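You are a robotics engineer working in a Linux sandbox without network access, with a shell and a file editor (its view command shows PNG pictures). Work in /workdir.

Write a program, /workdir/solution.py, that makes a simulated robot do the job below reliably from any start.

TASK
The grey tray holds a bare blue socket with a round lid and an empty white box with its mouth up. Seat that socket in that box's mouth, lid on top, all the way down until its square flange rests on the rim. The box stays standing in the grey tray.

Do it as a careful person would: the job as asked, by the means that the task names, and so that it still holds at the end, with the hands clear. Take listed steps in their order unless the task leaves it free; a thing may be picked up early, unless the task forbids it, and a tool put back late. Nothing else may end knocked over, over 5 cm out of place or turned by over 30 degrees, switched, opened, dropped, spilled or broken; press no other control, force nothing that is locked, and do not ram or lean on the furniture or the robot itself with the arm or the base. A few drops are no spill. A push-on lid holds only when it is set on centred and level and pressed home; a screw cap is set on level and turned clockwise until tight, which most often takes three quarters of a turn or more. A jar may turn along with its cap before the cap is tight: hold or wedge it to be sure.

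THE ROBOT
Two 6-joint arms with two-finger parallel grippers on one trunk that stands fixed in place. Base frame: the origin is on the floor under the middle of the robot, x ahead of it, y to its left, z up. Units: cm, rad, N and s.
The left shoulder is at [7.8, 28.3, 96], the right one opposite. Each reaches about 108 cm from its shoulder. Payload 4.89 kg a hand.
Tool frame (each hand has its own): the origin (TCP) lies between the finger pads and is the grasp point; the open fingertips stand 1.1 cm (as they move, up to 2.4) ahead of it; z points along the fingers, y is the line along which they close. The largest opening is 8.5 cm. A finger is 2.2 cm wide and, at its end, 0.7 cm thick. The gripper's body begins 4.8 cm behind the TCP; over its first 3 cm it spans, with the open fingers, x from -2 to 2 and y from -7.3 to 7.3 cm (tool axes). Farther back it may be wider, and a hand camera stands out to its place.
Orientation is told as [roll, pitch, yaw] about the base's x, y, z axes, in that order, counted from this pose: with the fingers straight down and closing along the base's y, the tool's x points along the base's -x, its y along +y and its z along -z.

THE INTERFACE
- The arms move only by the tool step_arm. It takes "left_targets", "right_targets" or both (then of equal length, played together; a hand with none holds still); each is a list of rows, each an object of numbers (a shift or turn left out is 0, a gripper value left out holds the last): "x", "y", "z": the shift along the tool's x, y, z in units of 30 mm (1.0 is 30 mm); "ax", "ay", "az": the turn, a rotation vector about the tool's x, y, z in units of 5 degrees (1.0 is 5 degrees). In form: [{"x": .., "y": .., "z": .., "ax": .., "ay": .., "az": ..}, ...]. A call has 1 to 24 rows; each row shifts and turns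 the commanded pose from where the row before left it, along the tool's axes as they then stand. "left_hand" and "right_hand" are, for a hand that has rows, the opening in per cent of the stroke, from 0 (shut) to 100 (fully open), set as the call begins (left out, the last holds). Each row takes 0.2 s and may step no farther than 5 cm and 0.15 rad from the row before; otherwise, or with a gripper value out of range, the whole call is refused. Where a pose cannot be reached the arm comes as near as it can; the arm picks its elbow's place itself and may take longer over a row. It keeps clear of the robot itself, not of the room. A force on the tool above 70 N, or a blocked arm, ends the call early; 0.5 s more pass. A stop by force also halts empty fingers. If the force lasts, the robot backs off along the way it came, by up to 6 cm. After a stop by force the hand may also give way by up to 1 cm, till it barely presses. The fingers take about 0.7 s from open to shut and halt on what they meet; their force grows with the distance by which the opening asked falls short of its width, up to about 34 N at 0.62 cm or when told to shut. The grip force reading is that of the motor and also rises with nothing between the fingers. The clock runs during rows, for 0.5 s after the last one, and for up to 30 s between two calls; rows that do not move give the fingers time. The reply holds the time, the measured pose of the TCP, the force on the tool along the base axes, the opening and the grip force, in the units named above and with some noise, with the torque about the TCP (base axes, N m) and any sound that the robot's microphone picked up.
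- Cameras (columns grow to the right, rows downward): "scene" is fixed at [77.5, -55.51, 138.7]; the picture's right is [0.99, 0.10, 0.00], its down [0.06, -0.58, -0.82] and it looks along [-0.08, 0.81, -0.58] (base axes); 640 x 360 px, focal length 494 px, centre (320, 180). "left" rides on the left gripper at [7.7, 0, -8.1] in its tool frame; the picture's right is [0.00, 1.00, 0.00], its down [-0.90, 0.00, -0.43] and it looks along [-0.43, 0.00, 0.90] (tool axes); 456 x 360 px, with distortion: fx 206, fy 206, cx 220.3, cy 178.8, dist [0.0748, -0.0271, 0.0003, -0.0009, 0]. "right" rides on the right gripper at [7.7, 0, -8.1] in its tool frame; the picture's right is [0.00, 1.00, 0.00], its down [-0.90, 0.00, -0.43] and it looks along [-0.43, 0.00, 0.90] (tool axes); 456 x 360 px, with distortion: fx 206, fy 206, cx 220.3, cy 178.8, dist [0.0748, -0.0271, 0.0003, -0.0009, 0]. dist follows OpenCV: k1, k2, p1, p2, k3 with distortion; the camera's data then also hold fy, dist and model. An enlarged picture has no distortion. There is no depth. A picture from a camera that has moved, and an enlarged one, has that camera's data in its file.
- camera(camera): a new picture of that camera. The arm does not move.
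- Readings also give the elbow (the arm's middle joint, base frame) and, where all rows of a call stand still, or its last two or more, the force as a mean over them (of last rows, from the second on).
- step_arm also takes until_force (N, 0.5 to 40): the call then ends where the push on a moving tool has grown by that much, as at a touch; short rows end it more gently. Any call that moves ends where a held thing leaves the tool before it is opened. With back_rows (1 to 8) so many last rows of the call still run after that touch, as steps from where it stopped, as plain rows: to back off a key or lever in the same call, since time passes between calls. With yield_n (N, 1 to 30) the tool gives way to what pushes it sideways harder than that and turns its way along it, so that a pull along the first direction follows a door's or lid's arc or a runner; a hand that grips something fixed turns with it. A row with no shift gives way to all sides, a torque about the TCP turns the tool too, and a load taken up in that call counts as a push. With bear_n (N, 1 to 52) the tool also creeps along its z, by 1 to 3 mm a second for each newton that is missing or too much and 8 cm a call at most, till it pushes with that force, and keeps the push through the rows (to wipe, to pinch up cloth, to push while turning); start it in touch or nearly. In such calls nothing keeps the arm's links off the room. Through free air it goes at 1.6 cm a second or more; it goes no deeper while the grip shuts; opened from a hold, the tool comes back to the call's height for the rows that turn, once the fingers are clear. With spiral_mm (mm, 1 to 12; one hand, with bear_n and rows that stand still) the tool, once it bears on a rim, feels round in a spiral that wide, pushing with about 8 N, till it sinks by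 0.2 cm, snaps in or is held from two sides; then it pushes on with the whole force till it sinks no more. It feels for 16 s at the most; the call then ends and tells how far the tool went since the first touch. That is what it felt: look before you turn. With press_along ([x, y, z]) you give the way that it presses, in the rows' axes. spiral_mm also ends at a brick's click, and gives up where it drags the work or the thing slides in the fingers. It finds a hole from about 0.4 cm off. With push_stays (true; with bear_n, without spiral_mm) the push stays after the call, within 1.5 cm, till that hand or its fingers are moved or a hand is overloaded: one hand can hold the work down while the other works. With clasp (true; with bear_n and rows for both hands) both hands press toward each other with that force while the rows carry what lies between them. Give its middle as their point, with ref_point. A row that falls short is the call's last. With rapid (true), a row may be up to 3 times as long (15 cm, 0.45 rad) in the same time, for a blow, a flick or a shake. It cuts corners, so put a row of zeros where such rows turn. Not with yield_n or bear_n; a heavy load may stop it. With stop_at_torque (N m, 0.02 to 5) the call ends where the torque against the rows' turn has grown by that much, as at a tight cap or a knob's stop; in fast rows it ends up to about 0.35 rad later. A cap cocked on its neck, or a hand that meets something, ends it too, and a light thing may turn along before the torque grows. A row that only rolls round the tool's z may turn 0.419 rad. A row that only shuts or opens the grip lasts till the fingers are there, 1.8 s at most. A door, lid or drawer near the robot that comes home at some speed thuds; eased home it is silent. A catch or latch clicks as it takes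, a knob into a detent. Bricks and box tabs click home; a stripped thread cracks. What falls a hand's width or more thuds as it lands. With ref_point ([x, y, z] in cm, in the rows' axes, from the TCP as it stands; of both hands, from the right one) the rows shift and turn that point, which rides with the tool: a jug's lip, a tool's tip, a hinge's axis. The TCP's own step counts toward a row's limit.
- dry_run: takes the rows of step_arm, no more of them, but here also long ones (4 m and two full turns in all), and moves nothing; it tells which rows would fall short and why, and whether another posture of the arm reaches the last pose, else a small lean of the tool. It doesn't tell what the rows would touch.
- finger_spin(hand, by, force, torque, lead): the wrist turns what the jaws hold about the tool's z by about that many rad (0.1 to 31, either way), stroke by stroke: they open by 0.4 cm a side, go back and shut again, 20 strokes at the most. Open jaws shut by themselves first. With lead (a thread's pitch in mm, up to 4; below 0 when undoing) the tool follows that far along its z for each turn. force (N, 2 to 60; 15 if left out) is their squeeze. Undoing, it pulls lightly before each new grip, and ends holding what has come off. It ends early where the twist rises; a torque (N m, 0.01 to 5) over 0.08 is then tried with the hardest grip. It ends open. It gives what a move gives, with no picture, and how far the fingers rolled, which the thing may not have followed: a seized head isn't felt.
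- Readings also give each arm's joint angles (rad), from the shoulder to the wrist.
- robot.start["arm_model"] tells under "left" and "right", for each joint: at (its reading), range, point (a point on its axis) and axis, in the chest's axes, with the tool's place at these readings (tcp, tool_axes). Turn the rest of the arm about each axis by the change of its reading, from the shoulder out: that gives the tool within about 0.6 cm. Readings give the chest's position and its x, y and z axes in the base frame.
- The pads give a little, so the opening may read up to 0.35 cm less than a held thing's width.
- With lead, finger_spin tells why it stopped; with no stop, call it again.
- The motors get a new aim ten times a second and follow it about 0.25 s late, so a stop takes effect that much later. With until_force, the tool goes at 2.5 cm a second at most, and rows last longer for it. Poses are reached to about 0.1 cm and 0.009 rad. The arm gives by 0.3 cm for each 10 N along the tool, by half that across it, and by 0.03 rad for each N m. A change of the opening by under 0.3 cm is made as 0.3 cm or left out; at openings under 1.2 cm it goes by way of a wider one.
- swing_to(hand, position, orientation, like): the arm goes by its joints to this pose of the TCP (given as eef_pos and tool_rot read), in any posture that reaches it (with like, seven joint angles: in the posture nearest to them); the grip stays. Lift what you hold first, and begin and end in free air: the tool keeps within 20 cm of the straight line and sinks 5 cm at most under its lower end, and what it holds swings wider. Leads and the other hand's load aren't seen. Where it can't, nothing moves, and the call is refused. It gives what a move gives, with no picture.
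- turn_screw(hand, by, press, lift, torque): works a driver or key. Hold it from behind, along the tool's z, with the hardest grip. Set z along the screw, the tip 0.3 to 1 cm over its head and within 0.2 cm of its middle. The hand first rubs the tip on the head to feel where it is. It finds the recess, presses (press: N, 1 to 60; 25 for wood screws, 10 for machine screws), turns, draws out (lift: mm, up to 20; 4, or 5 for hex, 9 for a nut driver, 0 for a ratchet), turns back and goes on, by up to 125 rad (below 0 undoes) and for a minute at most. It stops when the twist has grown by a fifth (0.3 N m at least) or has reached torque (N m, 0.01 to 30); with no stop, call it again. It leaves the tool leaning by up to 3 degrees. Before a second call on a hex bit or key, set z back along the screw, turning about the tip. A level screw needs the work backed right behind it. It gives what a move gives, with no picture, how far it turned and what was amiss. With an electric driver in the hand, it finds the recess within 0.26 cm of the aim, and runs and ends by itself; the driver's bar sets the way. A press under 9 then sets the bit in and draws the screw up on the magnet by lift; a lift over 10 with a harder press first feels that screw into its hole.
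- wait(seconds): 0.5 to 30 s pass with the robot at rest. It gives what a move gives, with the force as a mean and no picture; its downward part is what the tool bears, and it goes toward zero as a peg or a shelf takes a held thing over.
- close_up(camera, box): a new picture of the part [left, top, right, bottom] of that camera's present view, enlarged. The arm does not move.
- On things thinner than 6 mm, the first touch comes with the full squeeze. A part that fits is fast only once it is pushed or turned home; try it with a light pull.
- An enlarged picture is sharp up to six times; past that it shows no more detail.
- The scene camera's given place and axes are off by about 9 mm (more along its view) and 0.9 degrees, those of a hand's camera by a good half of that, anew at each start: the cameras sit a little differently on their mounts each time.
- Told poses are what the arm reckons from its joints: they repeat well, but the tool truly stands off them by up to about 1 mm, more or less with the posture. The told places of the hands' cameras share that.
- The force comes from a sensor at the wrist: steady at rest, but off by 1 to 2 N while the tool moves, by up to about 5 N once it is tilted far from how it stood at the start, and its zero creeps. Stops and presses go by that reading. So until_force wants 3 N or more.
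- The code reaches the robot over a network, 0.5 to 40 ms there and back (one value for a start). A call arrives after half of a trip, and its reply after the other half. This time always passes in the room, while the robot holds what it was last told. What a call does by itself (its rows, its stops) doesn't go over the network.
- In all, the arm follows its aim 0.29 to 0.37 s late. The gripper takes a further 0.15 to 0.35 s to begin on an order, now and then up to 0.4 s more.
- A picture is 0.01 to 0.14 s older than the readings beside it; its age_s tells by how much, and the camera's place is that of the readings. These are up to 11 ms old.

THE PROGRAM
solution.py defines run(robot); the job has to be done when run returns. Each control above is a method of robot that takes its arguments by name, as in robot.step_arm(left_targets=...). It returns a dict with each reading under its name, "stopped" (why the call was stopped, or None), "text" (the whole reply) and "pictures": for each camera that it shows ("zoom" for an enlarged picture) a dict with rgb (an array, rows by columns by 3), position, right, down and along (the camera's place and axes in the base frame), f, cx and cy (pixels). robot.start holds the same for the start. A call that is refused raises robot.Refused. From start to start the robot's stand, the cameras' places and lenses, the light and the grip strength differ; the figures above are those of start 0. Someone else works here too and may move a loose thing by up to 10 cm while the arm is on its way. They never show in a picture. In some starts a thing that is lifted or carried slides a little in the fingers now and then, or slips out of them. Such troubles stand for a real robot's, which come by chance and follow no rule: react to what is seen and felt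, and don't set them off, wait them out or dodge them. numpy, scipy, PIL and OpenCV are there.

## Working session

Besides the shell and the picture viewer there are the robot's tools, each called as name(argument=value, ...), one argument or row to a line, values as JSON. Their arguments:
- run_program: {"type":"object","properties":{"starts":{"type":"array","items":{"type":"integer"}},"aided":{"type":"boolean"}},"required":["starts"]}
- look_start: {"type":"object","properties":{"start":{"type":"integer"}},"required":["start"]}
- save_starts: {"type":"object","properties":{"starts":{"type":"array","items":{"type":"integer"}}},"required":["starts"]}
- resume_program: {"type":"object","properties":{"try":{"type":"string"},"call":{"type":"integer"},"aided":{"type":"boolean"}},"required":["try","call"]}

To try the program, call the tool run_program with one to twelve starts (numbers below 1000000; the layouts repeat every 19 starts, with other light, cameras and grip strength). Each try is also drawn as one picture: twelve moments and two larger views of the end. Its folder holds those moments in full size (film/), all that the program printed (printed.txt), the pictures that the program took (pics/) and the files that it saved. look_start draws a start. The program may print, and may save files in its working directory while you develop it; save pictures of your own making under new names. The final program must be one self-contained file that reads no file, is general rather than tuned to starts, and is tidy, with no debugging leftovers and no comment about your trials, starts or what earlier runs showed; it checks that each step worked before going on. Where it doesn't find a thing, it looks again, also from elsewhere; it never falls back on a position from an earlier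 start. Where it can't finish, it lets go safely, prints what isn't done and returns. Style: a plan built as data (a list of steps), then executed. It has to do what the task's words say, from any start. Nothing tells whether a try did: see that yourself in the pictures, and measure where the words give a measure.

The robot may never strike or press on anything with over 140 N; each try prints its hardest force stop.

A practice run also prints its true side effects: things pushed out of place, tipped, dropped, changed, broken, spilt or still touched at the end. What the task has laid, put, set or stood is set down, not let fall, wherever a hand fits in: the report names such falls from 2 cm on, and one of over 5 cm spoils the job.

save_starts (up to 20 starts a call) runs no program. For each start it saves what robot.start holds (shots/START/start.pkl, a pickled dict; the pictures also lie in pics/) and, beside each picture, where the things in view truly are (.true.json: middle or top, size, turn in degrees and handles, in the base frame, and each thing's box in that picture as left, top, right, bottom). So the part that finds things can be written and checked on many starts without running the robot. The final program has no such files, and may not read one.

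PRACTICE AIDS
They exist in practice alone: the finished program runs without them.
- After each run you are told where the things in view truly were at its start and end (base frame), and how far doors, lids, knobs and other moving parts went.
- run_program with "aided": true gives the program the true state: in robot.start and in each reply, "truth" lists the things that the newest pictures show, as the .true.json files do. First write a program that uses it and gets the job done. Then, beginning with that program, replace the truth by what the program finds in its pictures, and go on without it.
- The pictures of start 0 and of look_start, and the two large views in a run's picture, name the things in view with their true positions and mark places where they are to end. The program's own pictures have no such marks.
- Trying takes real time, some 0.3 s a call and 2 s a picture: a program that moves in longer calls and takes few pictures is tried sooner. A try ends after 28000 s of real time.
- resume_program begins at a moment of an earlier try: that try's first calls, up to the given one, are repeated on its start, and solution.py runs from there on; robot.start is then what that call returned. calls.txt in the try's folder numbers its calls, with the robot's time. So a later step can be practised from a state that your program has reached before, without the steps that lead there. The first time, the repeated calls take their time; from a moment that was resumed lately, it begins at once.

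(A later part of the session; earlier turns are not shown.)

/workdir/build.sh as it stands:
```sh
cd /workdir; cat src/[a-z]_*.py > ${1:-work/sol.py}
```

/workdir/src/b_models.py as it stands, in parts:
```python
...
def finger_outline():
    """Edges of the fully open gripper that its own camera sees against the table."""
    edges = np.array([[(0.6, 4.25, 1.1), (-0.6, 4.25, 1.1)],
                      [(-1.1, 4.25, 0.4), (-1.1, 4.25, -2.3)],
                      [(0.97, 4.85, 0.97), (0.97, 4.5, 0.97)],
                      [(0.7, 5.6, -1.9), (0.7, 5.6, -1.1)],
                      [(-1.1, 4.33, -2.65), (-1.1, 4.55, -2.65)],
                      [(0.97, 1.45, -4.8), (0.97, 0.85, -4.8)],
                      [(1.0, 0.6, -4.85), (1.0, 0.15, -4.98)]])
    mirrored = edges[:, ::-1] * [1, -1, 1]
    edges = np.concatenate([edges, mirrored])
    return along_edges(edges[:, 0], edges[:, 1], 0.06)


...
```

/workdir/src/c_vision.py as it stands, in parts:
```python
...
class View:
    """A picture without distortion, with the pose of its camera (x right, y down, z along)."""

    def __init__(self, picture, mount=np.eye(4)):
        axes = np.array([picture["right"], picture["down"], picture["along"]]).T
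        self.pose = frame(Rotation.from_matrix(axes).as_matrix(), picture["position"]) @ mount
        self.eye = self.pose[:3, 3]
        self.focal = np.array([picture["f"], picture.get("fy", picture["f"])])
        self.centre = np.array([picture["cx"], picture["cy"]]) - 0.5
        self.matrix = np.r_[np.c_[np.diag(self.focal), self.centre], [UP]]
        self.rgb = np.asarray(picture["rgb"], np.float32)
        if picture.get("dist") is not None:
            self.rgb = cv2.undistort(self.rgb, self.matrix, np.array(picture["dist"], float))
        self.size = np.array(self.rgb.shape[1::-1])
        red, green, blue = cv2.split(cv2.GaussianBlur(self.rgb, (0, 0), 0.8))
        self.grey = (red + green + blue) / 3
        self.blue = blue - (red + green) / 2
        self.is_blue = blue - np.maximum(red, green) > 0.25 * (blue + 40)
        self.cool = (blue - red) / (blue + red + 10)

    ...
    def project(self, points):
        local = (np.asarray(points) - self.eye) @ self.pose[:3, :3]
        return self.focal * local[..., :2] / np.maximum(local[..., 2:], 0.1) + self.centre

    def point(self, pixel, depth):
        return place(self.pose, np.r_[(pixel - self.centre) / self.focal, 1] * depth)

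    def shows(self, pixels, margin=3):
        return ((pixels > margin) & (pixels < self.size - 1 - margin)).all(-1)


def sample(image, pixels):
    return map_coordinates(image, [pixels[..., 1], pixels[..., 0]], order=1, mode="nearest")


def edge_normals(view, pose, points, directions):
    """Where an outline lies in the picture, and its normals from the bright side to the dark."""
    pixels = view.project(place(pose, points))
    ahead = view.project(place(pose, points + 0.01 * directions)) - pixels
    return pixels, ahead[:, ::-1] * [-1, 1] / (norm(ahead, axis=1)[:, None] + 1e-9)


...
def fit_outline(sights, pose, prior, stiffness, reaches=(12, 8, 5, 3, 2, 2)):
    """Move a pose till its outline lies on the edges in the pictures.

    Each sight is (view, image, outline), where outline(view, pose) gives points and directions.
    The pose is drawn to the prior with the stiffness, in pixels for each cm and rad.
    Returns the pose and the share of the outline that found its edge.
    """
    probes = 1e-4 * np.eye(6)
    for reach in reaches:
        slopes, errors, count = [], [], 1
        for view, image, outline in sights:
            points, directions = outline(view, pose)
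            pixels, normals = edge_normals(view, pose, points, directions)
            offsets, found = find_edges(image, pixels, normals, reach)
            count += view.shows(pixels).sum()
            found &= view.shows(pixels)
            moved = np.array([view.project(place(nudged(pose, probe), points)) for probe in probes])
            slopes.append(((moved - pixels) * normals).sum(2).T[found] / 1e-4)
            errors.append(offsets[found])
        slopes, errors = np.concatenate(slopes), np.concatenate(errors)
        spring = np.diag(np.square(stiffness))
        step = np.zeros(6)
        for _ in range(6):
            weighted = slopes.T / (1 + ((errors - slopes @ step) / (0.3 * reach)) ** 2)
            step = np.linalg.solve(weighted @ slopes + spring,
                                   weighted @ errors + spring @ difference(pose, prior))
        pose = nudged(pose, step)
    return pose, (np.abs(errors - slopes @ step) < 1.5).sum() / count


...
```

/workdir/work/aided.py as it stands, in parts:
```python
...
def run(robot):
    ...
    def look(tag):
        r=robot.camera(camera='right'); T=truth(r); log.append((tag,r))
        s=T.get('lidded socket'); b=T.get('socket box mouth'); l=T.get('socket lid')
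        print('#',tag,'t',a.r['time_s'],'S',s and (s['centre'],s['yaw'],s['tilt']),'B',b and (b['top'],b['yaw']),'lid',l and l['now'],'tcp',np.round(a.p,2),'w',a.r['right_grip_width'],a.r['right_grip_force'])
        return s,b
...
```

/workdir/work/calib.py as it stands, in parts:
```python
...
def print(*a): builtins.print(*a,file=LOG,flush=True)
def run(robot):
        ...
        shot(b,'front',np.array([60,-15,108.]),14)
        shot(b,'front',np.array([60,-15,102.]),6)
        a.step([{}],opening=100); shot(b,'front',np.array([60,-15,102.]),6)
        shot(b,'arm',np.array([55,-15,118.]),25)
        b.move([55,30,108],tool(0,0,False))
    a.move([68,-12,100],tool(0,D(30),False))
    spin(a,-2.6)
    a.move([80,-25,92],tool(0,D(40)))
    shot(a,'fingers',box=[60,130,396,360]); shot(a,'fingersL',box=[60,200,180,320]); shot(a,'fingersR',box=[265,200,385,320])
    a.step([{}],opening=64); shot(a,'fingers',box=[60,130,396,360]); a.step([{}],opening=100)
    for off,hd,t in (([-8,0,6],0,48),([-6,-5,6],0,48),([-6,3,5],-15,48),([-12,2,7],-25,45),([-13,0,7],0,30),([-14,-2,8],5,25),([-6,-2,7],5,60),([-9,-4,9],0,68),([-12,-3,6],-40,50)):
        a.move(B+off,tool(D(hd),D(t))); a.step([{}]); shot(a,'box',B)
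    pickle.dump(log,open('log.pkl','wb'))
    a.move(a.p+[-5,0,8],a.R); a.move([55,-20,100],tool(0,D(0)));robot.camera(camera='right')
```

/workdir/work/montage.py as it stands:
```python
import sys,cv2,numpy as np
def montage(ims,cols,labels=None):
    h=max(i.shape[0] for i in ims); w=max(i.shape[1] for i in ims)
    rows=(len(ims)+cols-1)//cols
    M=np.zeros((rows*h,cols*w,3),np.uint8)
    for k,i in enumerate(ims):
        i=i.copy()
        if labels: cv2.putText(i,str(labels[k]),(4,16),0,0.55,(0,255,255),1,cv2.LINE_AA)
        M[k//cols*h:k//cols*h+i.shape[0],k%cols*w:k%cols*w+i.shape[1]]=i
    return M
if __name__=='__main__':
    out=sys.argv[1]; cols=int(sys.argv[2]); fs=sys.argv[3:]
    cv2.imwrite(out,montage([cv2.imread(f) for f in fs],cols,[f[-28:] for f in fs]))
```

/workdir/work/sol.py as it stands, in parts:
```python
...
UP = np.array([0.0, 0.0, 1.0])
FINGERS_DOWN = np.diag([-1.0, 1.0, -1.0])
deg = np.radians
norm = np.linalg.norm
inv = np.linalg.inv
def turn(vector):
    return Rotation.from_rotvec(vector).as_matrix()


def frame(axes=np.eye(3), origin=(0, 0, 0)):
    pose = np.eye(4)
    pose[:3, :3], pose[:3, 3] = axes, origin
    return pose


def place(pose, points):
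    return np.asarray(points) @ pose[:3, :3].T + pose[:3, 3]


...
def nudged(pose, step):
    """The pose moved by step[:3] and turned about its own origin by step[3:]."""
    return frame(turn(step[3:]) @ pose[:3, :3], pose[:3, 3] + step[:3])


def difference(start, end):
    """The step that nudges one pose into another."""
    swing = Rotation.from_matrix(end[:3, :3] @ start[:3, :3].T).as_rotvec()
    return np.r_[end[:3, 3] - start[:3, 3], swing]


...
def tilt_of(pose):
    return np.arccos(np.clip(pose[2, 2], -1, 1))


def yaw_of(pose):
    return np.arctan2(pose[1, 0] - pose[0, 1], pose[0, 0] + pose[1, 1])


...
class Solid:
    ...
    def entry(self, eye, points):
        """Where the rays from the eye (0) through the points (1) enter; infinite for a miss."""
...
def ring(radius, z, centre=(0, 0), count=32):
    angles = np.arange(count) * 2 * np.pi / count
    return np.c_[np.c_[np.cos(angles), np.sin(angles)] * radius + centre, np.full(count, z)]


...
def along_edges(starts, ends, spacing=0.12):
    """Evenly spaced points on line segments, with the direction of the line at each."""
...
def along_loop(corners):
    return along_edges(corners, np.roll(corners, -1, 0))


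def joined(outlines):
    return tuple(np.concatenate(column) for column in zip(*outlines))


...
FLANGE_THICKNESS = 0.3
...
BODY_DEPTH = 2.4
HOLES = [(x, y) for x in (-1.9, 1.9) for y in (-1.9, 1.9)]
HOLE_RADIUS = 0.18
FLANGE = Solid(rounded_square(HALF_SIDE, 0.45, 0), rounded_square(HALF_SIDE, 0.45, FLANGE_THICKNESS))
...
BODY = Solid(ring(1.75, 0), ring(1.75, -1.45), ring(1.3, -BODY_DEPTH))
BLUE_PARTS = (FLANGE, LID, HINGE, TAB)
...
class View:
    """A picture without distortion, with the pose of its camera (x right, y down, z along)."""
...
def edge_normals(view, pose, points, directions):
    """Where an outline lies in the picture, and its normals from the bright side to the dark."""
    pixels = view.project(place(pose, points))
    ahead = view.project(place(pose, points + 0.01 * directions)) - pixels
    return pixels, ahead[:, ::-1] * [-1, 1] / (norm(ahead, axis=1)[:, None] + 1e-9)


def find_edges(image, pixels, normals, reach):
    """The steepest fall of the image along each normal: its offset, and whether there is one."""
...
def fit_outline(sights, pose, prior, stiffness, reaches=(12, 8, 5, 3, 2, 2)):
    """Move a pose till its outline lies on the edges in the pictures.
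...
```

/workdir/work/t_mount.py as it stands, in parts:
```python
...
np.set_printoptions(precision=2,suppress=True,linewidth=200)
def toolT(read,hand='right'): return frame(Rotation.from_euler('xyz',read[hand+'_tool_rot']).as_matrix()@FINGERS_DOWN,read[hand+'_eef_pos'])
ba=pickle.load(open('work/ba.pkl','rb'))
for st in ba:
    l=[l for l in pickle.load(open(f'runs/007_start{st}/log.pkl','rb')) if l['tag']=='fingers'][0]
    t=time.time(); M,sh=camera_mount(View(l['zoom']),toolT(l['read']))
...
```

View /workdir/work/m1.png

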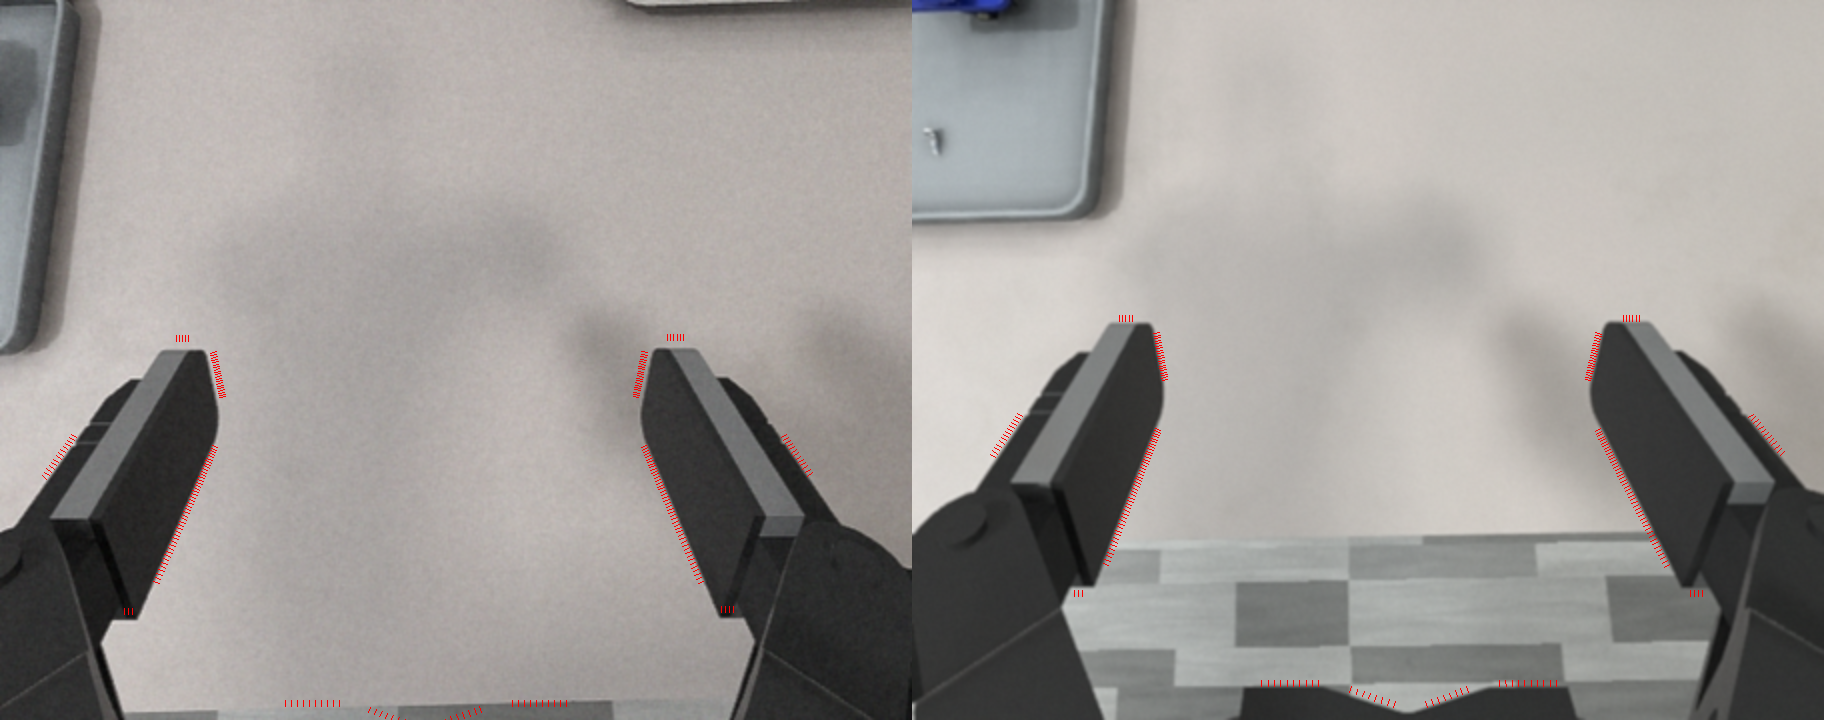

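```bash
cd /workdir; cat > work/t_m2.py <<'E'
import sys,pickle,time; sys.path.insert(0,'work')
from sol import *
from montage import montage
np.set_printoptions(precision=2,suppress=True,linewidth=200)
def toolT(read,hand='right'): return frame(Rotation.from_euler('xyz',read[hand+'_tool_rot']).as_matrix()@FINGERS_DOWN,read[hand+'_eef_pos'])
ba=pickle.load(open('work/ba.pkl','rb'))
E=np.array([[(0.6, 4.25, 1.1), (-0.6, 4.25, 1.1)],
                      [(-1.1, 4.25, 0.4), (-1.1, 4.25, -2.3)],
                      [(0.97, 4.85, 0.97), (0.97, 4.5, 0.97)],
                      [(0.7, 5.6, -1.9), (0.7, 5.6, -1.1)],
                      [(-1.1, 4.33, -2.65), (-1.1, 4.55, -2.65)],
                      [(0.97, 1.45, -4.8), (0.97, 0.85, -4.8)],
                      [(1.0, 0.6, -4.85), (1.0, 0.15, -4.98)],
                      [(1.1,4.35,-2.5),(1.1,4.35,0.4)],
                      [(1.1,4.95,0.4),(1.1,4.95,-2.5)],
                      [(1.1,4.85,-2.65),(1.1,4.45,-2.65)]])
ims=[]
for st in ba:
    L=pickle.load(open(f'runs/007_start{st}/log.pkl','rb'))
    l=[l for l in L if l['tag']=='fingers'][0]
    v=View(l['zoom'],nudged(np.eye(4),ba[st][:6])); T=toolT(l['read']); out=[]
    for e in E:
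        for m in (e,e[::-1]*[1,-1,1]):
            uv,n=edge_normals(v,T,*along_edges(m[:1],m[1:],0.05)); o,f=find_edges(-v.grey,uv,n,4)
            out.append('%4.1f'%np.median(o[f]) if f.sum()>len(f)/2 else '   -')
        out.append('|')
    print('%2d'%st,l['read']['right_grip_width'],' '.join(out))
    if st in (0,17,3,9): ims.append([l for l in L if l['tag']=='fingersR'][0]['zoom']['rgb'][:,:,::-1])
cv2.imwrite('work/m1.png',montage(ims,4))
E
python3 work/t_m2.py
```

```text
 0 8.51 -1.2  0.5 | -1.6 -0.0 | -0.4  0.3 |  1.8  0.1 | -0.9 -1.0 | -0.5 -0.2 | -1.6 -0.6 |  3.2  1.3 | -0.8  0.8 |  0.9  1.4 |
 1 8.51 -0.6 -0.5 | -1.3 -1.0 |  0.5  0.4 |  1.6  1.0 | -1.1 -0.8 | -1.6 -1.6 |    -    - |  2.9  2.5 | -0.5 -0.2 |  1.3  0.6 |
 3 8.51  0.4 -1.6 |  0.5 -1.8 | -0.8 -0.5 | -0.5  1.7 |  0.1 -0.0 |    -    - |    -    - |  1.0  3.1 |  1.4 -0.7 | -0.0  0.1 |
 4 8.5 -0.5  0.7 |  0.2  0.8 | -1.8 -1.0 | -0.9 -1.4 |  0.1 -0.7 |    -    - |    -    - |  1.0  0.4 |  1.9  2.6 | -0.6 -0.3 |
 6 8.52 -1.3  1.1 | -1.9  0.4 | -0.0  0.8 |  1.6 -0.7 | -2.0 -2.2 |  0.7  0.9 | -0.6  1.1 |  3.1  0.6 | -1.0  1.6 |  1.5  1.8 |
 9 8.53 -1.3 -0.1 | -1.4 -0.2 | -0.5 -0.1 |  0.9 -0.6 | -0.8 -0.8 | -2.1 -2.3 | -3.2 -2.3 |  2.4  0.9 | -0.6  1.0 | -0.0 -0.2 |
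17 8.52  0.1 -0.8 | -1.9 -2.9 |  2.6  3.0 |  2.6  3.6 | -3.7    - |  3.2  3.9 |  2.8  2.0 |  3.7  4.4 | -1.9 -2.8 |  4.4  4.7 |
20 8.52 -3.1  1.6 | -2.7  3.0 | -1.5 -2.0 |  2.6 -3.3 |  1.4  2.5 | -4.1    - |  0.3 -3.8 |  4.0 -1.7 | -1.4  4.2 | -1.5 -2.6 |
```

View /workdir/work/m1.png

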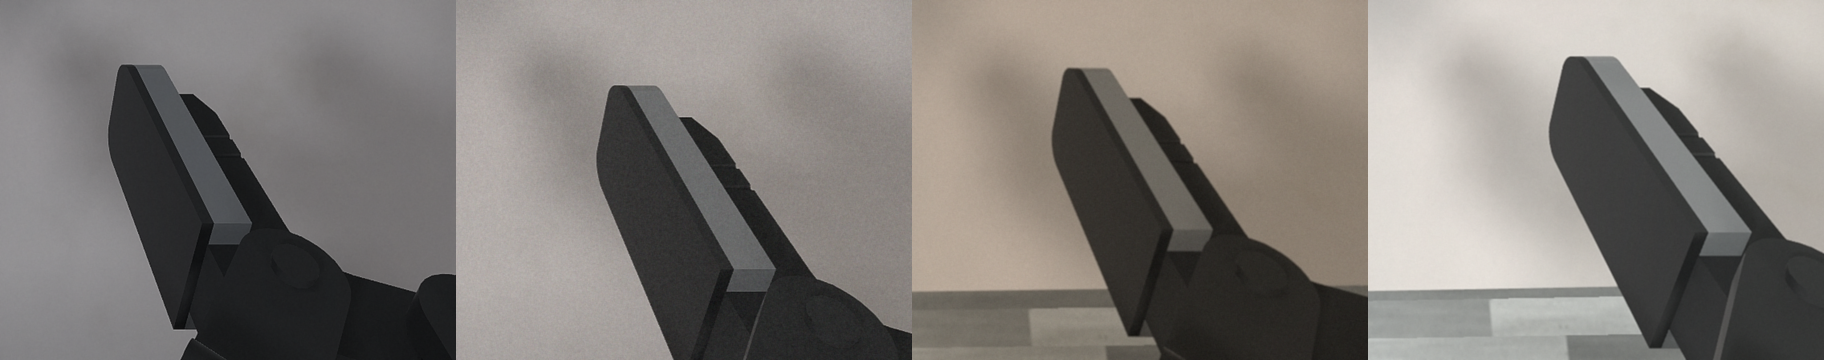

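```bash
cd /workdir; cat > work/t_m3.py <<'E'
import sys,pickle,time; sys.path.insert(0,'work')
from sol import *
from montage import montage
np.set_printoptions(precision=2,suppress=True,linewidth=200)
def toolT(read,hand='right'): return frame(Rotation.from_euler('xyz',read[hand+'_tool_rot']).as_matrix()@FINGERS_DOWN,read[hand+'_eef_pos'])
ba=pickle.load(open('work/ba.pkl','rb'))
E=np.array([[(0.6, 4.25, 1.1), (-0.6, 4.25, 1.1)],
                      [(-1.1, 4.25, 0.4), (-1.1, 4.25, -2.3)],
                      [(0.97, 4.85, 0.97), (0.97, 4.5, 0.97)],
                      [(0.7, 5.6, -1.9), (0.7, 5.6, -1.1)],
                      [(-1.1, 4.3, -2.65), (-1.1, 4.45, -2.65)],
                      [(0.97, 1.45, -4.8), (0.97, 0.85, -4.8)],
                      [(1.0, 0.6, -4.85), (1.0, 0.15, -4.98)],
                      [(1.1,4.42,-2.5),(1.1,4.42,0.4)],
                      [(1.1,4.95,-0.4),(1.1,4.95,-2.5)],
                      [(0.7,4.85,-2.65),(0.7,4.45,-2.65)]])
ims=[]; allr=[]
for st in ba:
    L=pickle.load(open(f'runs/007_start{st}/log.pkl','rb'))
    l=[l for l in L if l['tag']=='fingers'][0]
    M=nudged(np.eye(4),ba[st][:6]); v=View(l['zoom'],M); T=toolT(l['read']); out=[]
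    EE=np.concatenate([E,E[:,::-1]*[1,-1,1]]); ed=along_edges(EE[:,0],EE[:,1],0.05)
    S,sh=fit_outline([(v,-v.grey,lambda *_:ed)],T,T,[1]*3+[30]*3,(5,4,3,2,2))
    for e in E:
        for m in (e,e[::-1]*[1,-1,1]):
            uv,n=edge_normals(v,S,*along_edges(m[:1],m[1:],0.05)); o,f=find_edges(-v.grey,uv,n,4)
            out.append('%4.1f'%np.median(o[f]) if f.sum()>len(f)/2 else '   -')
        out.append('|')
    print('%2d'%st,' '.join(out),difference(np.eye(4),inv(v.pose)@T@inv(S)@v.pose)*[1,1,1,57,57,57])
E
python3 work/t_m3.py
```

```text
 0 -0.1 -0.1 | -0.4 -0.5 | -0.4 -0.2 |  0.4  0.4 | -1.3 -1.3 |  0.1  0.3 | -0.6 -0.4 | -0.0 -0.0 |  0.6  0.5 |  0.8    - | [-0.05  0.02  0.03  0.03  0.03 -0.08]
 1 -0.2 -0.1 | -0.5 -0.6 | -0.1  0.1 |  0.4  0.4 | -1.2 -1.3 | -0.1  0.0 |    -    - | -0.1 -0.1 |  0.5  0.5 |  1.0    - | [ 0.01 -0.01  0.06 -0.22 -0.01  0.09]
 3 -0.3 -0.2 | -0.5 -0.6 | -0.3 -0.0 |  0.3  0.4 | -0.8 -1.2 |    -    - |    -    - | -0.1 -0.1 |  0.6  0.6 |  0.4    - | [ 0.    0.04  0.01  0.29  0.16 -0.04]
 4 -0.2 -0.1 | -0.4 -0.5 | -0.3 -0.1 |  0.4  0.4 | -0.9 -1.0 |    -    - |    -    - | -0.0 -0.1 |  0.7  0.8 |  0.5    - | [-0.03 -0.05 -0.05 -0.01  0.02 -0.1 ]
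 6 -0.3 -0.2 | -0.6 -0.7 | -0.2  0.4 |  0.3  0.3 | -1.7 -1.9 |  0.2  0.2 | -0.3 -0.4 | -0.1 -0.1 |  0.3  0.4 |  0.9    - | [-0.08  0.01 -0.    0.01  0.13 -0.1 ]
 9 -0.4 -0.2 | -0.7 -0.9 | -0.1  0.4 |  0.1  0.2 | -1.8 -2.3 |  0.3  0.2 | -0.4 -0.4 | -0.2 -0.1 |  0.2  0.2 |  0.8    - | [-0.03 -0.04  0.05 -0.14  0.04  0.07]
17 -0.2 -0.3 | -0.7 -0.8 | -0.0  0.3 |  0.3  0.3 | -1.5 -2.0 |  0.2  0.5 | -0.7 -0.6 | -0.1 -0.1 |  0.4  0.4 |  1.1    - | [ 0.03  0.12  0.06  0.01 -0.06 -0.04]
20 -0.1  0.0 | -0.3 -0.4 | -0.3  0.0 |  0.4  0.5 | -0.7 -1.0 |  0.5  0.1 | -0.6 -0.6 | -0.0 -0.0 |  0.8  0.7 |  1.0    - | [-0.1  -0.07  0.05 -0.1   0.08  0.18]
```

```bash
cd /workdir; python3 - <<'E'
import re
s=open('src/b_models.py').read()
a=s.index('    edges = np.array([[(0.6, 4.25'); b=s.index('    mirrored =')
s=s[:a]+'''    edges = np.array([[(0.6, 4.25, 1.1), (-0.6, 4.25, 1.1)],
                      [(-1.1, 4.26, 0.4), (-1.1, 4.26, -2.3)],
                      [(-1.1, 4.3, -2.61), (-1.1, 4.45, -2.61)],
                      [(0.97, 4.85, 0.97), (0.97, 4.5, 0.97)],
                      [(1.1, 4.42, -2.5), (1.1, 4.42, 0.4)],
                      [(1.1, 4.94, -0.4), (1.1, 4.94, -2.5)],
                      [(0.7, 5.61, -1.9), (0.7, 5.61, -1.1)]])
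'''+s[b:]
s=s.replace('Edges of the fully open gripper that its own camera sees against the table.','Edges of the fully open fingers as their own camera sees them.')
open('src/b_models.py','w').write(s)
E
for k in 30 100 200; do sed -i "s/\[[0-9]*\] \* 3 + \[[0-9]*\] \* 3, (5/[1] * 3 + [$k] * 3, (5/" src/c_vision.py; sh build.sh; python3 work/t_mount.py; echo; done
```

```text
0 1.00 [ 0.53 -0.24 -0.56 -0.15 -0.38  0.06] err [-0.06  0.01  0.04  0.03  0.06 -0.12] [-0.04  0.01  0.04 -0.04  0.02  0.04] 1.68
1 1.00 [ 0.19  0.1   0.56  0.28 -0.7   0.17] err [-0.   -0.02  0.07 -0.26 -0.    0.05] [-0.    0.03  0.06 -0.    0.04  0.07] 1.30
3 1.00 [ 0.14 -0.41  0.25  0.04 -0.09  0.2 ] err [-0.   -0.02  0.05 -0.01  0.16 -0.12] [ 0.04 -0.01  0.05  0.04  0.    0.07] 1.44
4 1.00 [-0.46  0.07  1.06  0.35  0.17 -0.4 ] err [-0.03 -0.09 -0.02 -0.25  0.01 -0.13] [-0.02 -0.04 -0.03 -0.03 -0.01 -0.01] 1.33
6 1.00 [-0.34 -0.08 -0.12 -0.58  0.27 -0.13] err [-0.09 -0.    0.01 -0.07  0.13 -0.15] [-0.05  0.01  0.   -0.05  0.04  0.02] 1.33
9 1.00 [-0.02 -0.19 -0.51  0.19 -0.56 -0.05] err [-0.05 -0.09  0.08 -0.4   0.1  -0.03] [-0.03 -0.01  0.06 -0.03  0.02  0.09] 1.15
17 1.00 [-0.54 -0.01  0.35 -0.36 -0.32  0.17] err [ 0.02  0.09  0.08 -0.15 -0.03 -0.08] [0.02 0.12 0.07 0.01 0.14 0.07] 0.62
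20 1.00 [ 0.11  0.74  0.63 -0.02 -0.19  0.27] err [-0.1  -0.07  0.05 -0.07  0.07  0.14] [-0.1  -0.06  0.04 -0.09 -0.07  0.06] 0.91

0 1.00 [ 0.53 -0.24 -0.56 -0.15 -0.38  0.06] err [-0.06  0.02  0.03  0.05  0.08 -0.12] [-0.04  0.01  0.04 -0.04  0.02  0.05] 0.87
1 1.00 [ 0.19  0.1   0.56  0.28 -0.7   0.17] err [-0.01 -0.02  0.07 -0.26  0.05  0.02] [-0.    0.03  0.06 -0.    0.04  0.08] 0.84
3 1.00 [ 0.14 -0.41  0.25  0.04 -0.09  0.2 ] err [-0.   -0.02  0.05 -0.01  0.16 -0.12] [ 0.04 -0.01  0.05  0.04  0.    0.07] 0.89
4 1.00 [-0.46  0.07  1.06  0.35  0.17 -0.4 ] err [-0.03 -0.1  -0.02 -0.26 -0.01 -0.11] [-0.02 -0.04 -0.03 -0.03 -0.01 -0.02] 1.04
6 1.00 [-0.34 -0.08 -0.12 -0.58  0.27 -0.13] err [-0.08  0.02 -0.    0.06  0.09 -0.13] [-0.05  0.01 -0.   -0.05  0.02  0.01] 1.30
9 1.00 [-0.02 -0.19 -0.51  0.19 -0.56 -0.05] err [-0.06 -0.08  0.07 -0.36  0.13 -0.04] [-0.03 -0.01  0.06 -0.03  0.02  0.09] 1.45
17 1.00 [-0.54 -0.01  0.35 -0.36 -0.32  0.17] err [ 0.02  0.1   0.07 -0.06 -0.01 -0.09] [0.02 0.12 0.07 0.01 0.13 0.07] 1.29
20 1.00 [ 0.11  0.74  0.63 -0.02 -0.19  0.27] err [-0.11 -0.07  0.05 -0.05  0.1   0.12] [-0.1  -0.06  0.04 -0.09 -0.07  0.06] 0.73

0 1.00 [ 0.53 -0.24 -0.56 -0.15 -0.38  0.06] err [-0.07  0.03  0.03  0.09  0.12 -0.14] [-0.04  0.01  0.04 -0.04  0.02  0.05] 0.76
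1 1.00 [ 0.19  0.1   0.56  0.28 -0.7   0.17] err [-0.04 -0.02  0.07 -0.27  0.18 -0.05] [-0.    0.03  0.06  0.    0.05  0.1 ] 0.78
3 1.00 [ 0.14 -0.41  0.25  0.04 -0.09  0.2 ] err [-0.   -0.02  0.05 -0.02  0.16 -0.12] [ 0.04 -0.01  0.05  0.04  0.    0.07] 0.63
4 1.00 [-0.46  0.07  1.06  0.35  0.17 -0.4 ] err [-0.01 -0.1  -0.01 -0.29 -0.08 -0.06] [-0.02 -0.04 -0.03 -0.03 -0.02 -0.03] 0.64
6 1.00 [-0.34 -0.08 -0.12 -0.58  0.27 -0.13] err [-0.05  0.06 -0.02  0.27 -0.02 -0.06] [-0.05 -0.   -0.01 -0.06 -0.01 -0.02] 0.79
9 1.00 [-0.02 -0.19 -0.51  0.19 -0.56 -0.05] err [-0.08 -0.07  0.07 -0.29  0.22 -0.08] [-0.03 -0.01  0.05 -0.02  0.02  0.1 ] 0.63
17 1.00 [-0.54 -0.01  0.35 -0.36 -0.32  0.17] err [-0.    0.13  0.06  0.09  0.07 -0.14] [0.02 0.11 0.07 0.02 0.12 0.07] 0.65
20 1.00 [ 0.11  0.74  0.63 -0.02 -0.19  0.27] err [-0.12 -0.07  0.04 -0.03  0.15  0.09] [-0.1  -0.06  0.04 -0.08 -0.07  0.07] 0.77
```

```bash
cd /workdir; sed -i "s/\[[0-9]*\] \* 3 + \[[0-9]*\] \* 3, (5/[1] * 3 + [100] * 3, (5/" src/c_vision.py; python3 - <<'E'
s=open('/workdir/src/c_vision.py').read()
s=s.replace('''    def __init__(self, picture, mount=np.eye(4)):
''','''    def __init__(self, picture, mount=np.eye(4), screens=()):
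        self.screens = list(screens)
''')
s=s.replace('''    """A picture without distortion, with the pose of its camera (x right, y down, z along)."""
''','''    """A picture without distortion, with the pose of its camera (x right, y down, z along).

    The screens are solids, each with its pose, that are known to stand in the way.
    """
''')
s=s.replace('''        return ((pixels > margin) & (pixels < self.size - 1 - margin)).all(-1)
''','''        return ((pixels > margin) & (pixels < self.size - 1 - margin)).all(-1)

    def unscreened(self, points):
        free = np.ones(len(points), bool)
        for solid, pose in self.screens:
            free &= solid.entry(place(inv(pose), self.eye), place(inv(pose), points)) > 1
        return free

    def paint(self, canvas, solid, pose, value):
        """Fill the solid's shape on a canvas, which may be smaller than the picture."""
        pixels = (self.project(place(pose, solid.corners)) + 0.5) * len(canvas) / self.size[1] - 0.5
        cv2.fillConvexPoly(canvas, cv2.convexHull(np.int32(pixels * 16)), value, shift=4)
''')
s=s.replace('''            count += view.shows(pixels).sum()
            found &= view.shows(pixels)
''','''            visible = view.shows(pixels) & view.unscreened(place(pose, points))
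            count += visible.sum()
            found &= visible
''')
s=s.replace('''    points, directions = outline(view, pose)
    normals = edge_normals(view, pose, points, directions)[1]
''','''    points, directions = (column[::3] for column in outline(view, pose))
    normals = edge_normals(view, pose, points, directions)[1]
''')
open('/workdir/src/c_vision.py','w').write(s)
E
cat > src/d_socket.py <<'E'


# ---------------------------------------------------------------------------- the socket


def socket_outline(view, pose):
    """Where the blue parts end, as seen from this camera."""
    eye = place(inv(pose), view.eye)
    pieces = []
    for part in BLUE_PARTS:
        pixels = np.float32(view.project(place(pose, part.corners)))
        hull = cv2.convexHull(pixels, clockwise=True, returnPoints=False).ravel()
        pieces.append((part, *along_loop(part.corners[hull])))
    for hole, z in product(HOLES, (0, FLANGE_THICKNESS)):
        points, directions = along_loop(ring(HOLE_RADIUS, z, hole)[::-1 if eye[2] > 0 else 1])
        other_end = eye + (points - eye) * (FLANGE_THICKNESS - z - eye[2]) / (z - eye[2])
        through = norm(other_end[:, :2] - hole, axis=1) < HOLE_RADIUS
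        pieces.append((FLANGE, points[through], directions[through]))
    outlines = []
    for part, points, directions in pieces:
        bare = BODY.entry(eye, points) > 1
        for other in BLUE_PARTS:
            if other is not part:
                bare &= np.isinf(other.entry(eye, points))
        outlines.append((points[bare], directions[bare]))
    return joined(outlines)


def socket_mask(view, pose, shape):
    canvas = np.zeros(shape, np.uint8)
    for part in BLUE_PARTS:
        view.paint(canvas, part, pose, 1)
    if place(inv(pose), view.eye)[2] < 0:
        view.paint(canvas, BODY, pose, 0)
    return canvas


class Patch:
    """The blue that a close view shows, to be compared with the socket in this or that pose."""

    def __init__(self, view):
        self.view = view
        self.scale = 2
        self.free = np.ones_like(view.is_blue[::2, ::2], np.uint8)
        for solid, pose in view.screens:
            view.paint(self.free, solid, pose, 0)
        blue = cv2.resize(np.uint8(view.is_blue), self.free.shape[::-1], interpolation=cv2.INTER_AREA)
        self.blue = blue & self.free

    def mask(self, pose):
        return socket_mask(self.view, pose, self.free.shape) & self.free

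    def overlap(self, pose):
        mask = self.mask(pose)
        return np.count_nonzero(mask & self.blue) / max(1, np.count_nonzero(mask | self.blue))

    def centred(self, pose):
        """The pose moved so that the socket would show with the patch's size and middle."""
        seen, drawn = cv2.moments(self.blue), cv2.moments(self.mask(pose))
        if min(seen["m00"], drawn["m00"]) == 0:
            return pose
        slide = np.array([seen[m] / seen["m00"] - drawn[m] / drawn["m00"] for m in ("m10", "m01")])
        depth = self.view.depth(pose[:3, 3]) * np.sqrt(drawn["m00"] / seen["m00"])
        pixel = self.view.project(pose[:3, 3]) + self.scale * slide
        return frame(pose[:3, :3], self.view.point(pixel, depth))


def fit_socket(views, guess, stiffness=(1, 1, 1, 5, 5, 5)):
    """The socket's pose near a guess, and how well it explains the views, from 0 to 1."""
    sights = [(view, view.blue, socket_outline) for view in views]
    pose, share = fit_outline(sights, guess, guess, stiffness)
    return pose, share, min(Patch(view).overlap(pose) for view in views)


def search_socket(views, where, leans, keep=3):
    """The socket's pose with nothing known but about where it is and how it may lean."""
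    patches = [Patch(view) for view in views]
    guesses = [frame(turn(yaw * UP) @ lean, where) for lean in leans for yaw in deg(range(0, 360, 15))]
    guesses = [patches[0].centred(patches[0].centred(guess)) for guess in guesses]
    guesses.sort(key=lambda guess: -sum(patch.overlap(guess) for patch in patches))
    return max((fit_socket(views, guess) for guess in guesses[:keep]), key=lambda fit: fit[1]+fit[2])


def blue_spots(view):
    """Where blue things are that may be the socket, taking each to be as large as it is."""
    mask = cv2.morphologyEx(np.uint8(view.is_blue), cv2.MORPH_CLOSE, np.ones((3, 3), np.uint8))
    _, _, stats, middles = cv2.connectedComponentsWithStats(mask)
    spots = []
    for area, middle in zip(stats[1:, cv2.CC_STAT_AREA], middles[1:]):
        if area > 120:
            ray = view.point(middle, 1) - view.eye
            face = 24.5 * abs(ray[2]) + 4.5 * norm(ray[:2])
            spots.append(view.point(middle, view.focal[0] * np.sqrt(face / area)))
    return spots


def tray_share(view, spot):
    """How much of the ground round a spot has the tray's grey, which is cooler than the table."""
    def ground(radii):
        points = np.concatenate([ring(radius, -BODY_DEPTH) for radius in radii]) + spot
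        pixels = view.project(points)
        pixels = pixels[view.shows(pixels) & view.unscreened(points)]
        return sample(cv2.blur(view.cool, (3, 3)), pixels)

    near, far = ground((4.5, 5.5, 7)), ground((16, 19, 22))
    if min(len(near), len(far)) == 0:
        return 0.0
    cooler = near - np.median(far)
    return np.mean((cooler > 0.025) & (cooler < 0.12))
E
sh build.sh; cat > work/t_scene.py <<'E'
import sys,pickle,json; sys.path.insert(0,'work')
from sol import *
np.set_printoptions(precision=1,suppress=True,linewidth=200)
for st in range(39):
    d=pickle.load(open(f'shots/{st}/start.pkl','rb')); v=View(d['pictures']['scene'])
    T=json.load(open(f'shots/{st}/pics/000_scene.true.json'))['things']
    S=np.array([t for t in T if t['name']=='lidded socket'][0]['centre'])+[0,0,1]
    sp=sorted([(tray_share(v,s),*s) for s in blue_spots(v)],reverse=True)
    print(st,'%.2f'%sp[0][0],np.array(sp[0][1:])-S,len(sp),[('%.2f'%s[0],np.int32(s[1:]).tolist()) for s in sp[1:3]])
E
python3 work/t_scene.py
```

```text
0 0.75 [-0.2 -0.4  2.1] 3 [('0.33', [136, 67, 80]), ('0.08', [103, 38, 85])]
1 0.92 [-2.2  0.4 -5.1] 1 []
2 0.88 [-0.6 -0.6 -1.2] 2 [('0.08', [105, 51, 57])]
3 0.81 [-3.  -2.7  0.6] 4 [('0.11', [120, -46, 68]), ('0.08', [119, -23, 81])]
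4 0.75 [-1.8  0.9  1.9] 4 [('0.05', [128, -40, 73]), ('0.05', [126, -43, 78])]
5 0.74 [-0.2  1.1  1. ] 4 [('0.07', [127, -25, 81]), ('0.04', [128, -36, 80])]
6 0.84 [-4.3 -1.8 -6.2] 1 []
7 0.81 [-1.1  4.3 -6.5] 2 [('0.02', [110, 42, 76])]
8 0.88 [-1.7 -2.4 -5.1] 1 []
9 0.88 [-1.5 -1.5 -3.4] 1 []
10 0.73 [-0.6  2.1 -1.4] 2 [('0.07', [109, 33, 83])]
11 0.79 [ 1.7 -1.   2.5] 4 [('0.10', [128, -25, 84]), ('0.04', [129, -35, 84])]
12 0.83 [ 0.6  3.8 -5. ] 2 [('0.08', [111, 45, 75])]
13 0.75 [-3.4  3.9 -5.4] 2 [('0.01', [107, 48, 73])]
14 0.81 [-0.1 -0.9 -1.2] 4 [('0.05', [128, -37, 77]), ('0.05', [128, -26, 79])]
15 0.89 [-3.1 -0.5 -7. ] 2 [('0.28', [96, 64, 28])]
16 0.86 [ -0.5   9.3 -16.8] 2 [('0.07', [111, 56, 63])]
17 0.81 [ 1.4  0.9 -3.3] 4 [('0.20', [133, 45, 84]), ('0.07', [113, 43, 73])]
18 0.88 [-1.1  2.5 -6.2] 2 [('0.08', [109, 56, 61])]
19 0.76 [-2.  -0.1 -1.8] 4 [('0.08', [120, -23, 75]), ('0.06', [122, -41, 68])]
20 0.86 [-2.4 -2.9 -3.6] 1 []
21 0.80 [-2.5 -1.8 -3.1] 1 []
22 0.76 [-1.5 -0.3 -1.5] 2 [('0.10', [118, -79, 6])]
23 0.75 [-1.3  2.5  0.6] 4 [('0.03', [126, -32, 78]), ('0.03', [125, -37, 81])]
24 0.77 [-0.1 -1.2 -1.7] 1 []
25 0.75 [ 0.2  0.2 -2.2] 1 []
26 0.86 [-1.5 -2.  -6.1] 1 []
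27 0.92 [-1.4 -0.8 -4.3] 2 [('0.08', [90, 77, 8])]
28 0.78 [0.7 1.5 1.4] 1 []
29 0.81 [-0.8 -0.9 -1. ] 3 [('0.06', [126, -17, 78]), ('0.03', [129, -39, 63])]
30 0.82 [ 0.6 -0.4 -3.5] 4 [('0.04', [144, -89, 21]), ('0.03', [134, -42, 57])]
31 0.77 [-0.2 -0.7 -0. ] 1 []
32 0.81 [ 0.3  0.5 -0.8] 3 [('0.04', [151, -118, -25]), ('0.02', [132, -31, 58])]
33 0.68 [0.8 1.7 2.9] 4 [('0.03', [127, -32, 85]), ('0.02', [128, -24, 84])]
34 0.79 [-0.2 -1.4 -2.7] 1 []
35 0.88 [-1.2  4.3 -5.2] 2 [('0.02', [108, 56, 64])]
36 0.71 [0.5 3.3 2.3] 4 [('0.03', [128, -34, 82]), ('0.03', [128, -24, 82])]
37 0.96 [-0.9 -1.1 -4.5] 2 [('0.12', [88, 81, 3])]
38 0.84 [-2.8  4.8 -8.6] 2 [('0.07', [103, 56, 68])]
```

```bash
cd /workdir; cat > work/t_scene2.py <<'E'
import sys,pickle,json; sys.path.insert(0,'work')
from sol import *
from montage import montage
ims=[]
for st in (16,38,15,7,33,0):
    d=pickle.load(open(f'shots/{st}/start.pkl','rb')); v=View(d['pictures']['scene'])
    T=json.load(open(f'shots/{st}/pics/000_scene.true.json'))['things']
    S=np.array([t for t in T if t['name']=='lidded socket'][0]['centre'])+[0,0,1]
    u=np.int32(v.project(S)); sl=(slice(u[1]-35,u[1]+35),slice(u[0]-35,u[0]+35))
    a=cv2.resize(np.uint8(v.rgb[sl][...,::-1]),None,fx=4,fy=4,interpolation=0); b=cv2.resize(np.uint8(v.is_blue[sl])*255,None,fx=4,fy=4,interpolation=0)
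    ims.append(np.r_[a,np.dstack([b]*3)])
cv2.imwrite('work/m1.png',montage(ims,6))
E
python3 work/t_scene2.py
```

```text
(no output)
```

View /workdir/work/m1.png

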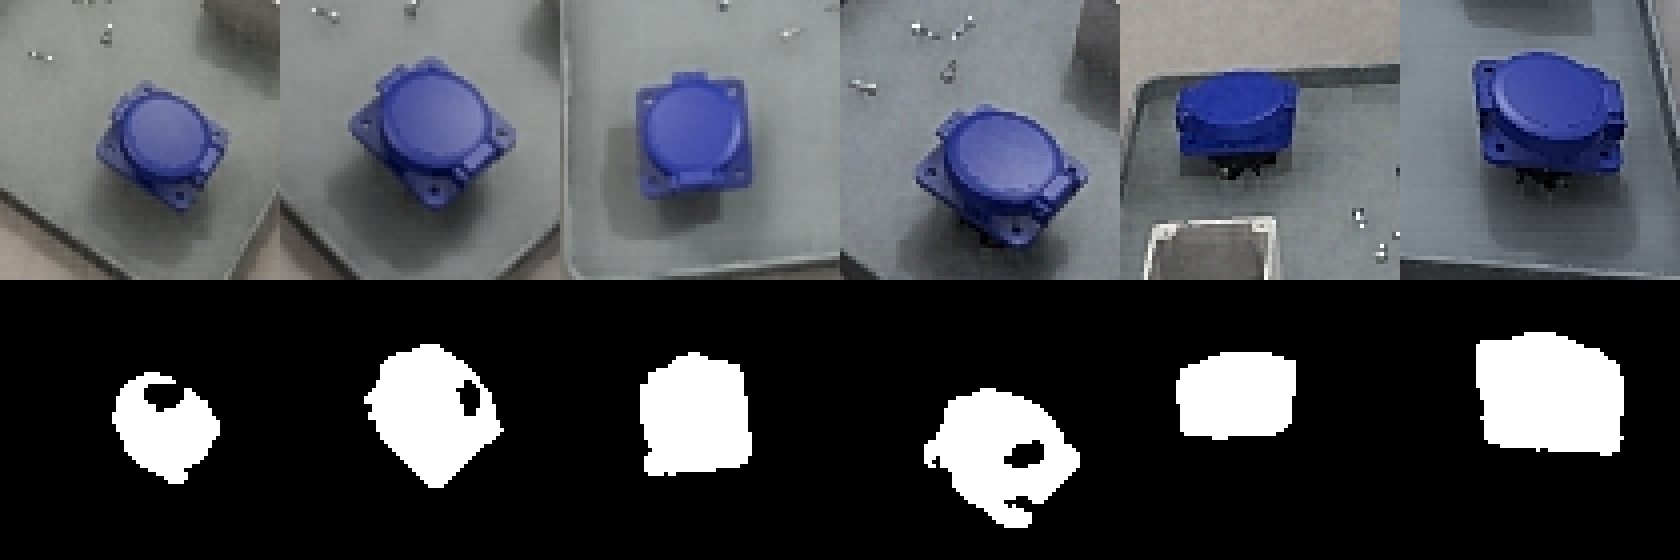

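```bash
cd /workdir; sed -i 's/> 0.25 \* (blue + 40)/> 0.14 * (blue + 40)/' src/c_vision.py; sh build.sh; python3 work/t_scene.py | cut -c1-90; cat > work/t_sock.py <<'E'
import sys,pickle,json,glob,time; sys.path.insert(0,'work')
from sol import *
from montage import montage
np.set_printoptions(precision=2,suppress=True,linewidth=200)
def overlay(v,pose,outline=socket_outline,k=1):
    im=cv2.resize(np.uint8(v.rgb[...,::-1]),None,fx=k,fy=k); P,D=outline(v,pose); uv,n=edge_normals(v,pose,P,D); ok=v.unscreened(place(pose,P))
    for u,m,o in zip(uv,n,ok): cv2.line(im,tuple(np.int32(k*(u+.5))),tuple(np.int32(k*(u+.5)+4*m)),(0,0,255) if o else (0,255,0))
    return im
if __name__=='__main__':
  ims=[]
  for st in range(3,15):
    L=pickle.load(open(f'runs/005_start{st}/log.pkl','rb'))
    s=[t for t in L[0][1]['truth'] if t['name']=='lidded socket'][0]
    w=View(L[0][1]['pictures']['right']); v=View(L[1][1]['pictures']['zoom'])
    sp=sorted([(tray_share(w,s),*s) for s in blue_spots(w)],reverse=True)
    t=time.time(); pose,sh,ov=search_socket([v],np.array(sp[0][1:]),[np.eye(3)])
    print(st,[round(s[0],2) for s in sp],np.array(sp[0][1:])-s['centre'],'fit',pose[:3,3]-s['centre'],'yaw %.1f tilt %.1f'%(np.degrees(yaw_of(pose))-s['yaw']-90,np.degrees(tilt_of(pose))),'%.2f %.2f t %.2f'%(sh,ov,time.time()-t))
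    ims.append(overlay(v,pose))
  cv2.imwrite('work/m1.png',montage(ims[:8],4))
E
python3 work/t_sock.py
```

```text
0 0.73 [-1.  -3.1  4.9] 4 [('0.29', [132, 60, 84]), ('0.24', [-34, 74, 67])]
1 0.86 [-0.2  0.6  1.3] 1 []
2 0.82 [ 1.  -1.2  3.9] 2 [('0.02', [107, 46, 65])]
3 0.79 [-2.2 -0.1  4.2] 4 [('0.07', [118, -20, 84]), ('0.06', [120, -43, 71])]
4 0.71 [-1.9  4.5  5.4] 6 [('0.07', [66, 32, 134]), ('0.05', [126, -36, 76])]
5 0.74 [-1.1  4.9  5. ] 4 [('0.07', [124, -29, 85]), ('0.05', [124, -19, 86])]
6 0.81 [-1.2 -1.4  0.1] 1 []
7 0.80 [ 1.1 -0.6 -0.3] 2 [('0.01', [111, 33, 82])]
8 0.84 [ 0.8 -1.   1.2] 1 []
9 0.87 [ 0.5 -1.1  1.2] 1 []
10 0.72 [-0.4 -1.5  1.8] 3 [('0.12', [15, 34, 103]), ('0.08', [108, 26, 86])]
11 0.78 [0.8 1.7 5.8] 4 [('0.05', [126, -22, 88]), ('0.04', [126, -31, 87])]
12 0.82 [ 0.3 -0.2  1. ] 2 [('0.06', [110, 38, 81])]
13 0.75 [-0.6 -1.   0.2] 2 [('0.01', [109, 36, 80])]
14 0.81 [-0.7  1.9  2.9] 4 [('0.05', [126, -32, 82]), ('0.04', [126, -23, 83])]
15 0.88 [-1.  -0.4 -1.7] 2 [('0.28', [100, 55, 43])]
16 0.84 [ 0.6  1.9 -2.6] 2 [('0.09', [111, 47, 72])]
17 0.78 [ 0.2 -2.2  1. ] 4 [('0.10', [110, 37, 78]), ('0.03', [142, 2, 55])]
18 0.83 [-0.1 -0.8  2.2] 4 [('0.10', [109, 46, 72]), ('0.03', [57, -26, 132])]
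19 0.77 [-1.6  2.8  1.8] 4 [('0.06', [121, -38, 71]), ('0.06', [119, -21, 78])]
20 0.81 [ 0.1 -0.4  1.6] 1 []
21 0.80 [-0.   0.4  1.2] 1 []
22 0.73 [-0.2  2.1  1.7] 2 [('0.05', [118, -73, 12])]
23 0.71 [-1.2  5.6  3.8] 5 [('0.04', [-18, -35, 87]), ('0.03', [128, -28, 72])]
24 0.72 [1.3 1.3 1. ] 1 []
25 0.71 [1.6 2.8 0.6] 1 []
26 0.82 [0.8 0.6 0.3] 1 []
27 0.86 [ 0.6 -1.   0.7] 2 [('0.08', [94, 69, 23])]
28 0.73 [1.  4.1 4.5] 1 []
29 0.79 [-0.3  1.6  3.1] 3 [('0.03', [128, -36, 66]), ('0.02', [126, -14, 81])]
30 0.81 [0.8 2.3 0.8] 4 [('0.05', [142, -82, 28]), ('0.05', [132, -39, 61])]
31 0.73 [1.2 2.  3. ] 1 []
32 0.79 [0.7 3.4 3.5] 3 [('0.02', [147, -102, -6]), ('0.02', [131, -28, 62])]
33 0.62 [0.1 5.7 5.7] 4 [('0.04', [125, -18, 87]), ('0.03', [125, -9, 87])]
34 0.77 [1.2 0.9 0.6] 1 []
35 0.82 [0.2 2.2 0.5] 2 [('0.04', [109, 48, 72])]
36 0.69 [0.2 7.  5.4] 4 [('0.04', [126, -27, 85]), ('0.03', [126, -19, 85])]
37 0.94 [ 0.9 -1.2 -0.2] 2 [('0.14', [92, 72, 19])]
38 0.83 [-0.2  0.9 -0.5] 2 [('0.02', [104, 48, 76])]
3 [np.float64(0.84), np.float64(0.09), np.float64(0.05), np.float64(0.04)] [-0.98  0.18  1.84] fit [-0.58  0.19  0.73] yaw -179.8 tilt 2.8 0.74 0.95 t 0.09
4 [np.float64(0.84), np.float64(0.11), np.float64(0.08)] [-0.93 -0.33  2.63] fit [-0.57 -0.33  1.54] yaw -0.3 tilt 0.3 0.83 0.98 t 0.08
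5 [np.float64(0.84), np.float64(0.06), np.float64(0.05), np.float64(0.04)] [-0.43 -0.06  1.11] fit [-0.11 -0.05  0.09] yaw 0.4 tilt 0.6 0.82 0.98 t 0.09
6 [np.float64(0.84), np.float64(0.06), np.float64(0.06), np.float64(0.06)] [-0.21 -0.18  1.45] fit [ 0.08 -0.19  0.56] yaw 0.0 tilt 0.9 0.82 0.98 t 0.09
7 [np.float64(0.84), np.float64(0.06), np.float64(0.05), np.float64(0.04)] [-0.61 -0.35  1.7 ] fit [-0.31 -0.35  0.82] yaw 0.3 tilt 0.7 0.84 0.98 t 0.09
8 [np.float64(0.84)] [-0.62  0.58  2.  ] fit [-0.36  0.58  1.08] yaw 0.1 tilt 0.6 0.84 0.98 t 0.09
9 [np.float64(0.84), np.float64(0.06), np.float64(0.05), np.float64(0.03)] [-0.45 -0.28  0.88] fit [-0.17 -0.26  0.04] yaw -0.3 tilt 0.2 0.81 0.98 t 0.09
10 [np.float64(0.84), np.float64(0.11), np.float64(0.08), np.float64(0.06)] [-1.33 -0.32  2.52] fit [-0.94 -0.34  1.42] yaw -0.5 tilt 0.5 0.82 0.98 t 0.09
11 [np.float64(0.84)] [-0.1   0.16  1.52] fit [0.21 0.18 0.58] yaw 179.7 tilt 1.0 0.87 0.96 t 0.09
12 [np.float64(0.84)] [-1.61  0.13  2.32] fit [-1.22  0.15  1.28] yaw -179.7 tilt 2.0 0.81 0.95 t 0.09
13 [np.float64(0.84), np.float64(0.08), np.float64(0.04), np.float64(0.04)] [-0.51  0.62  1.35] fit [-0.16  0.66  0.26] yaw 0.1 tilt 0.3 0.85 0.98 t 0.09
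14 [np.float64(0.84)] [-0.05 -0.4   1.67] fit [ 0.32 -0.41  0.64] yaw -179.9 tilt 0.5 0.86 0.96 t 0.09
```

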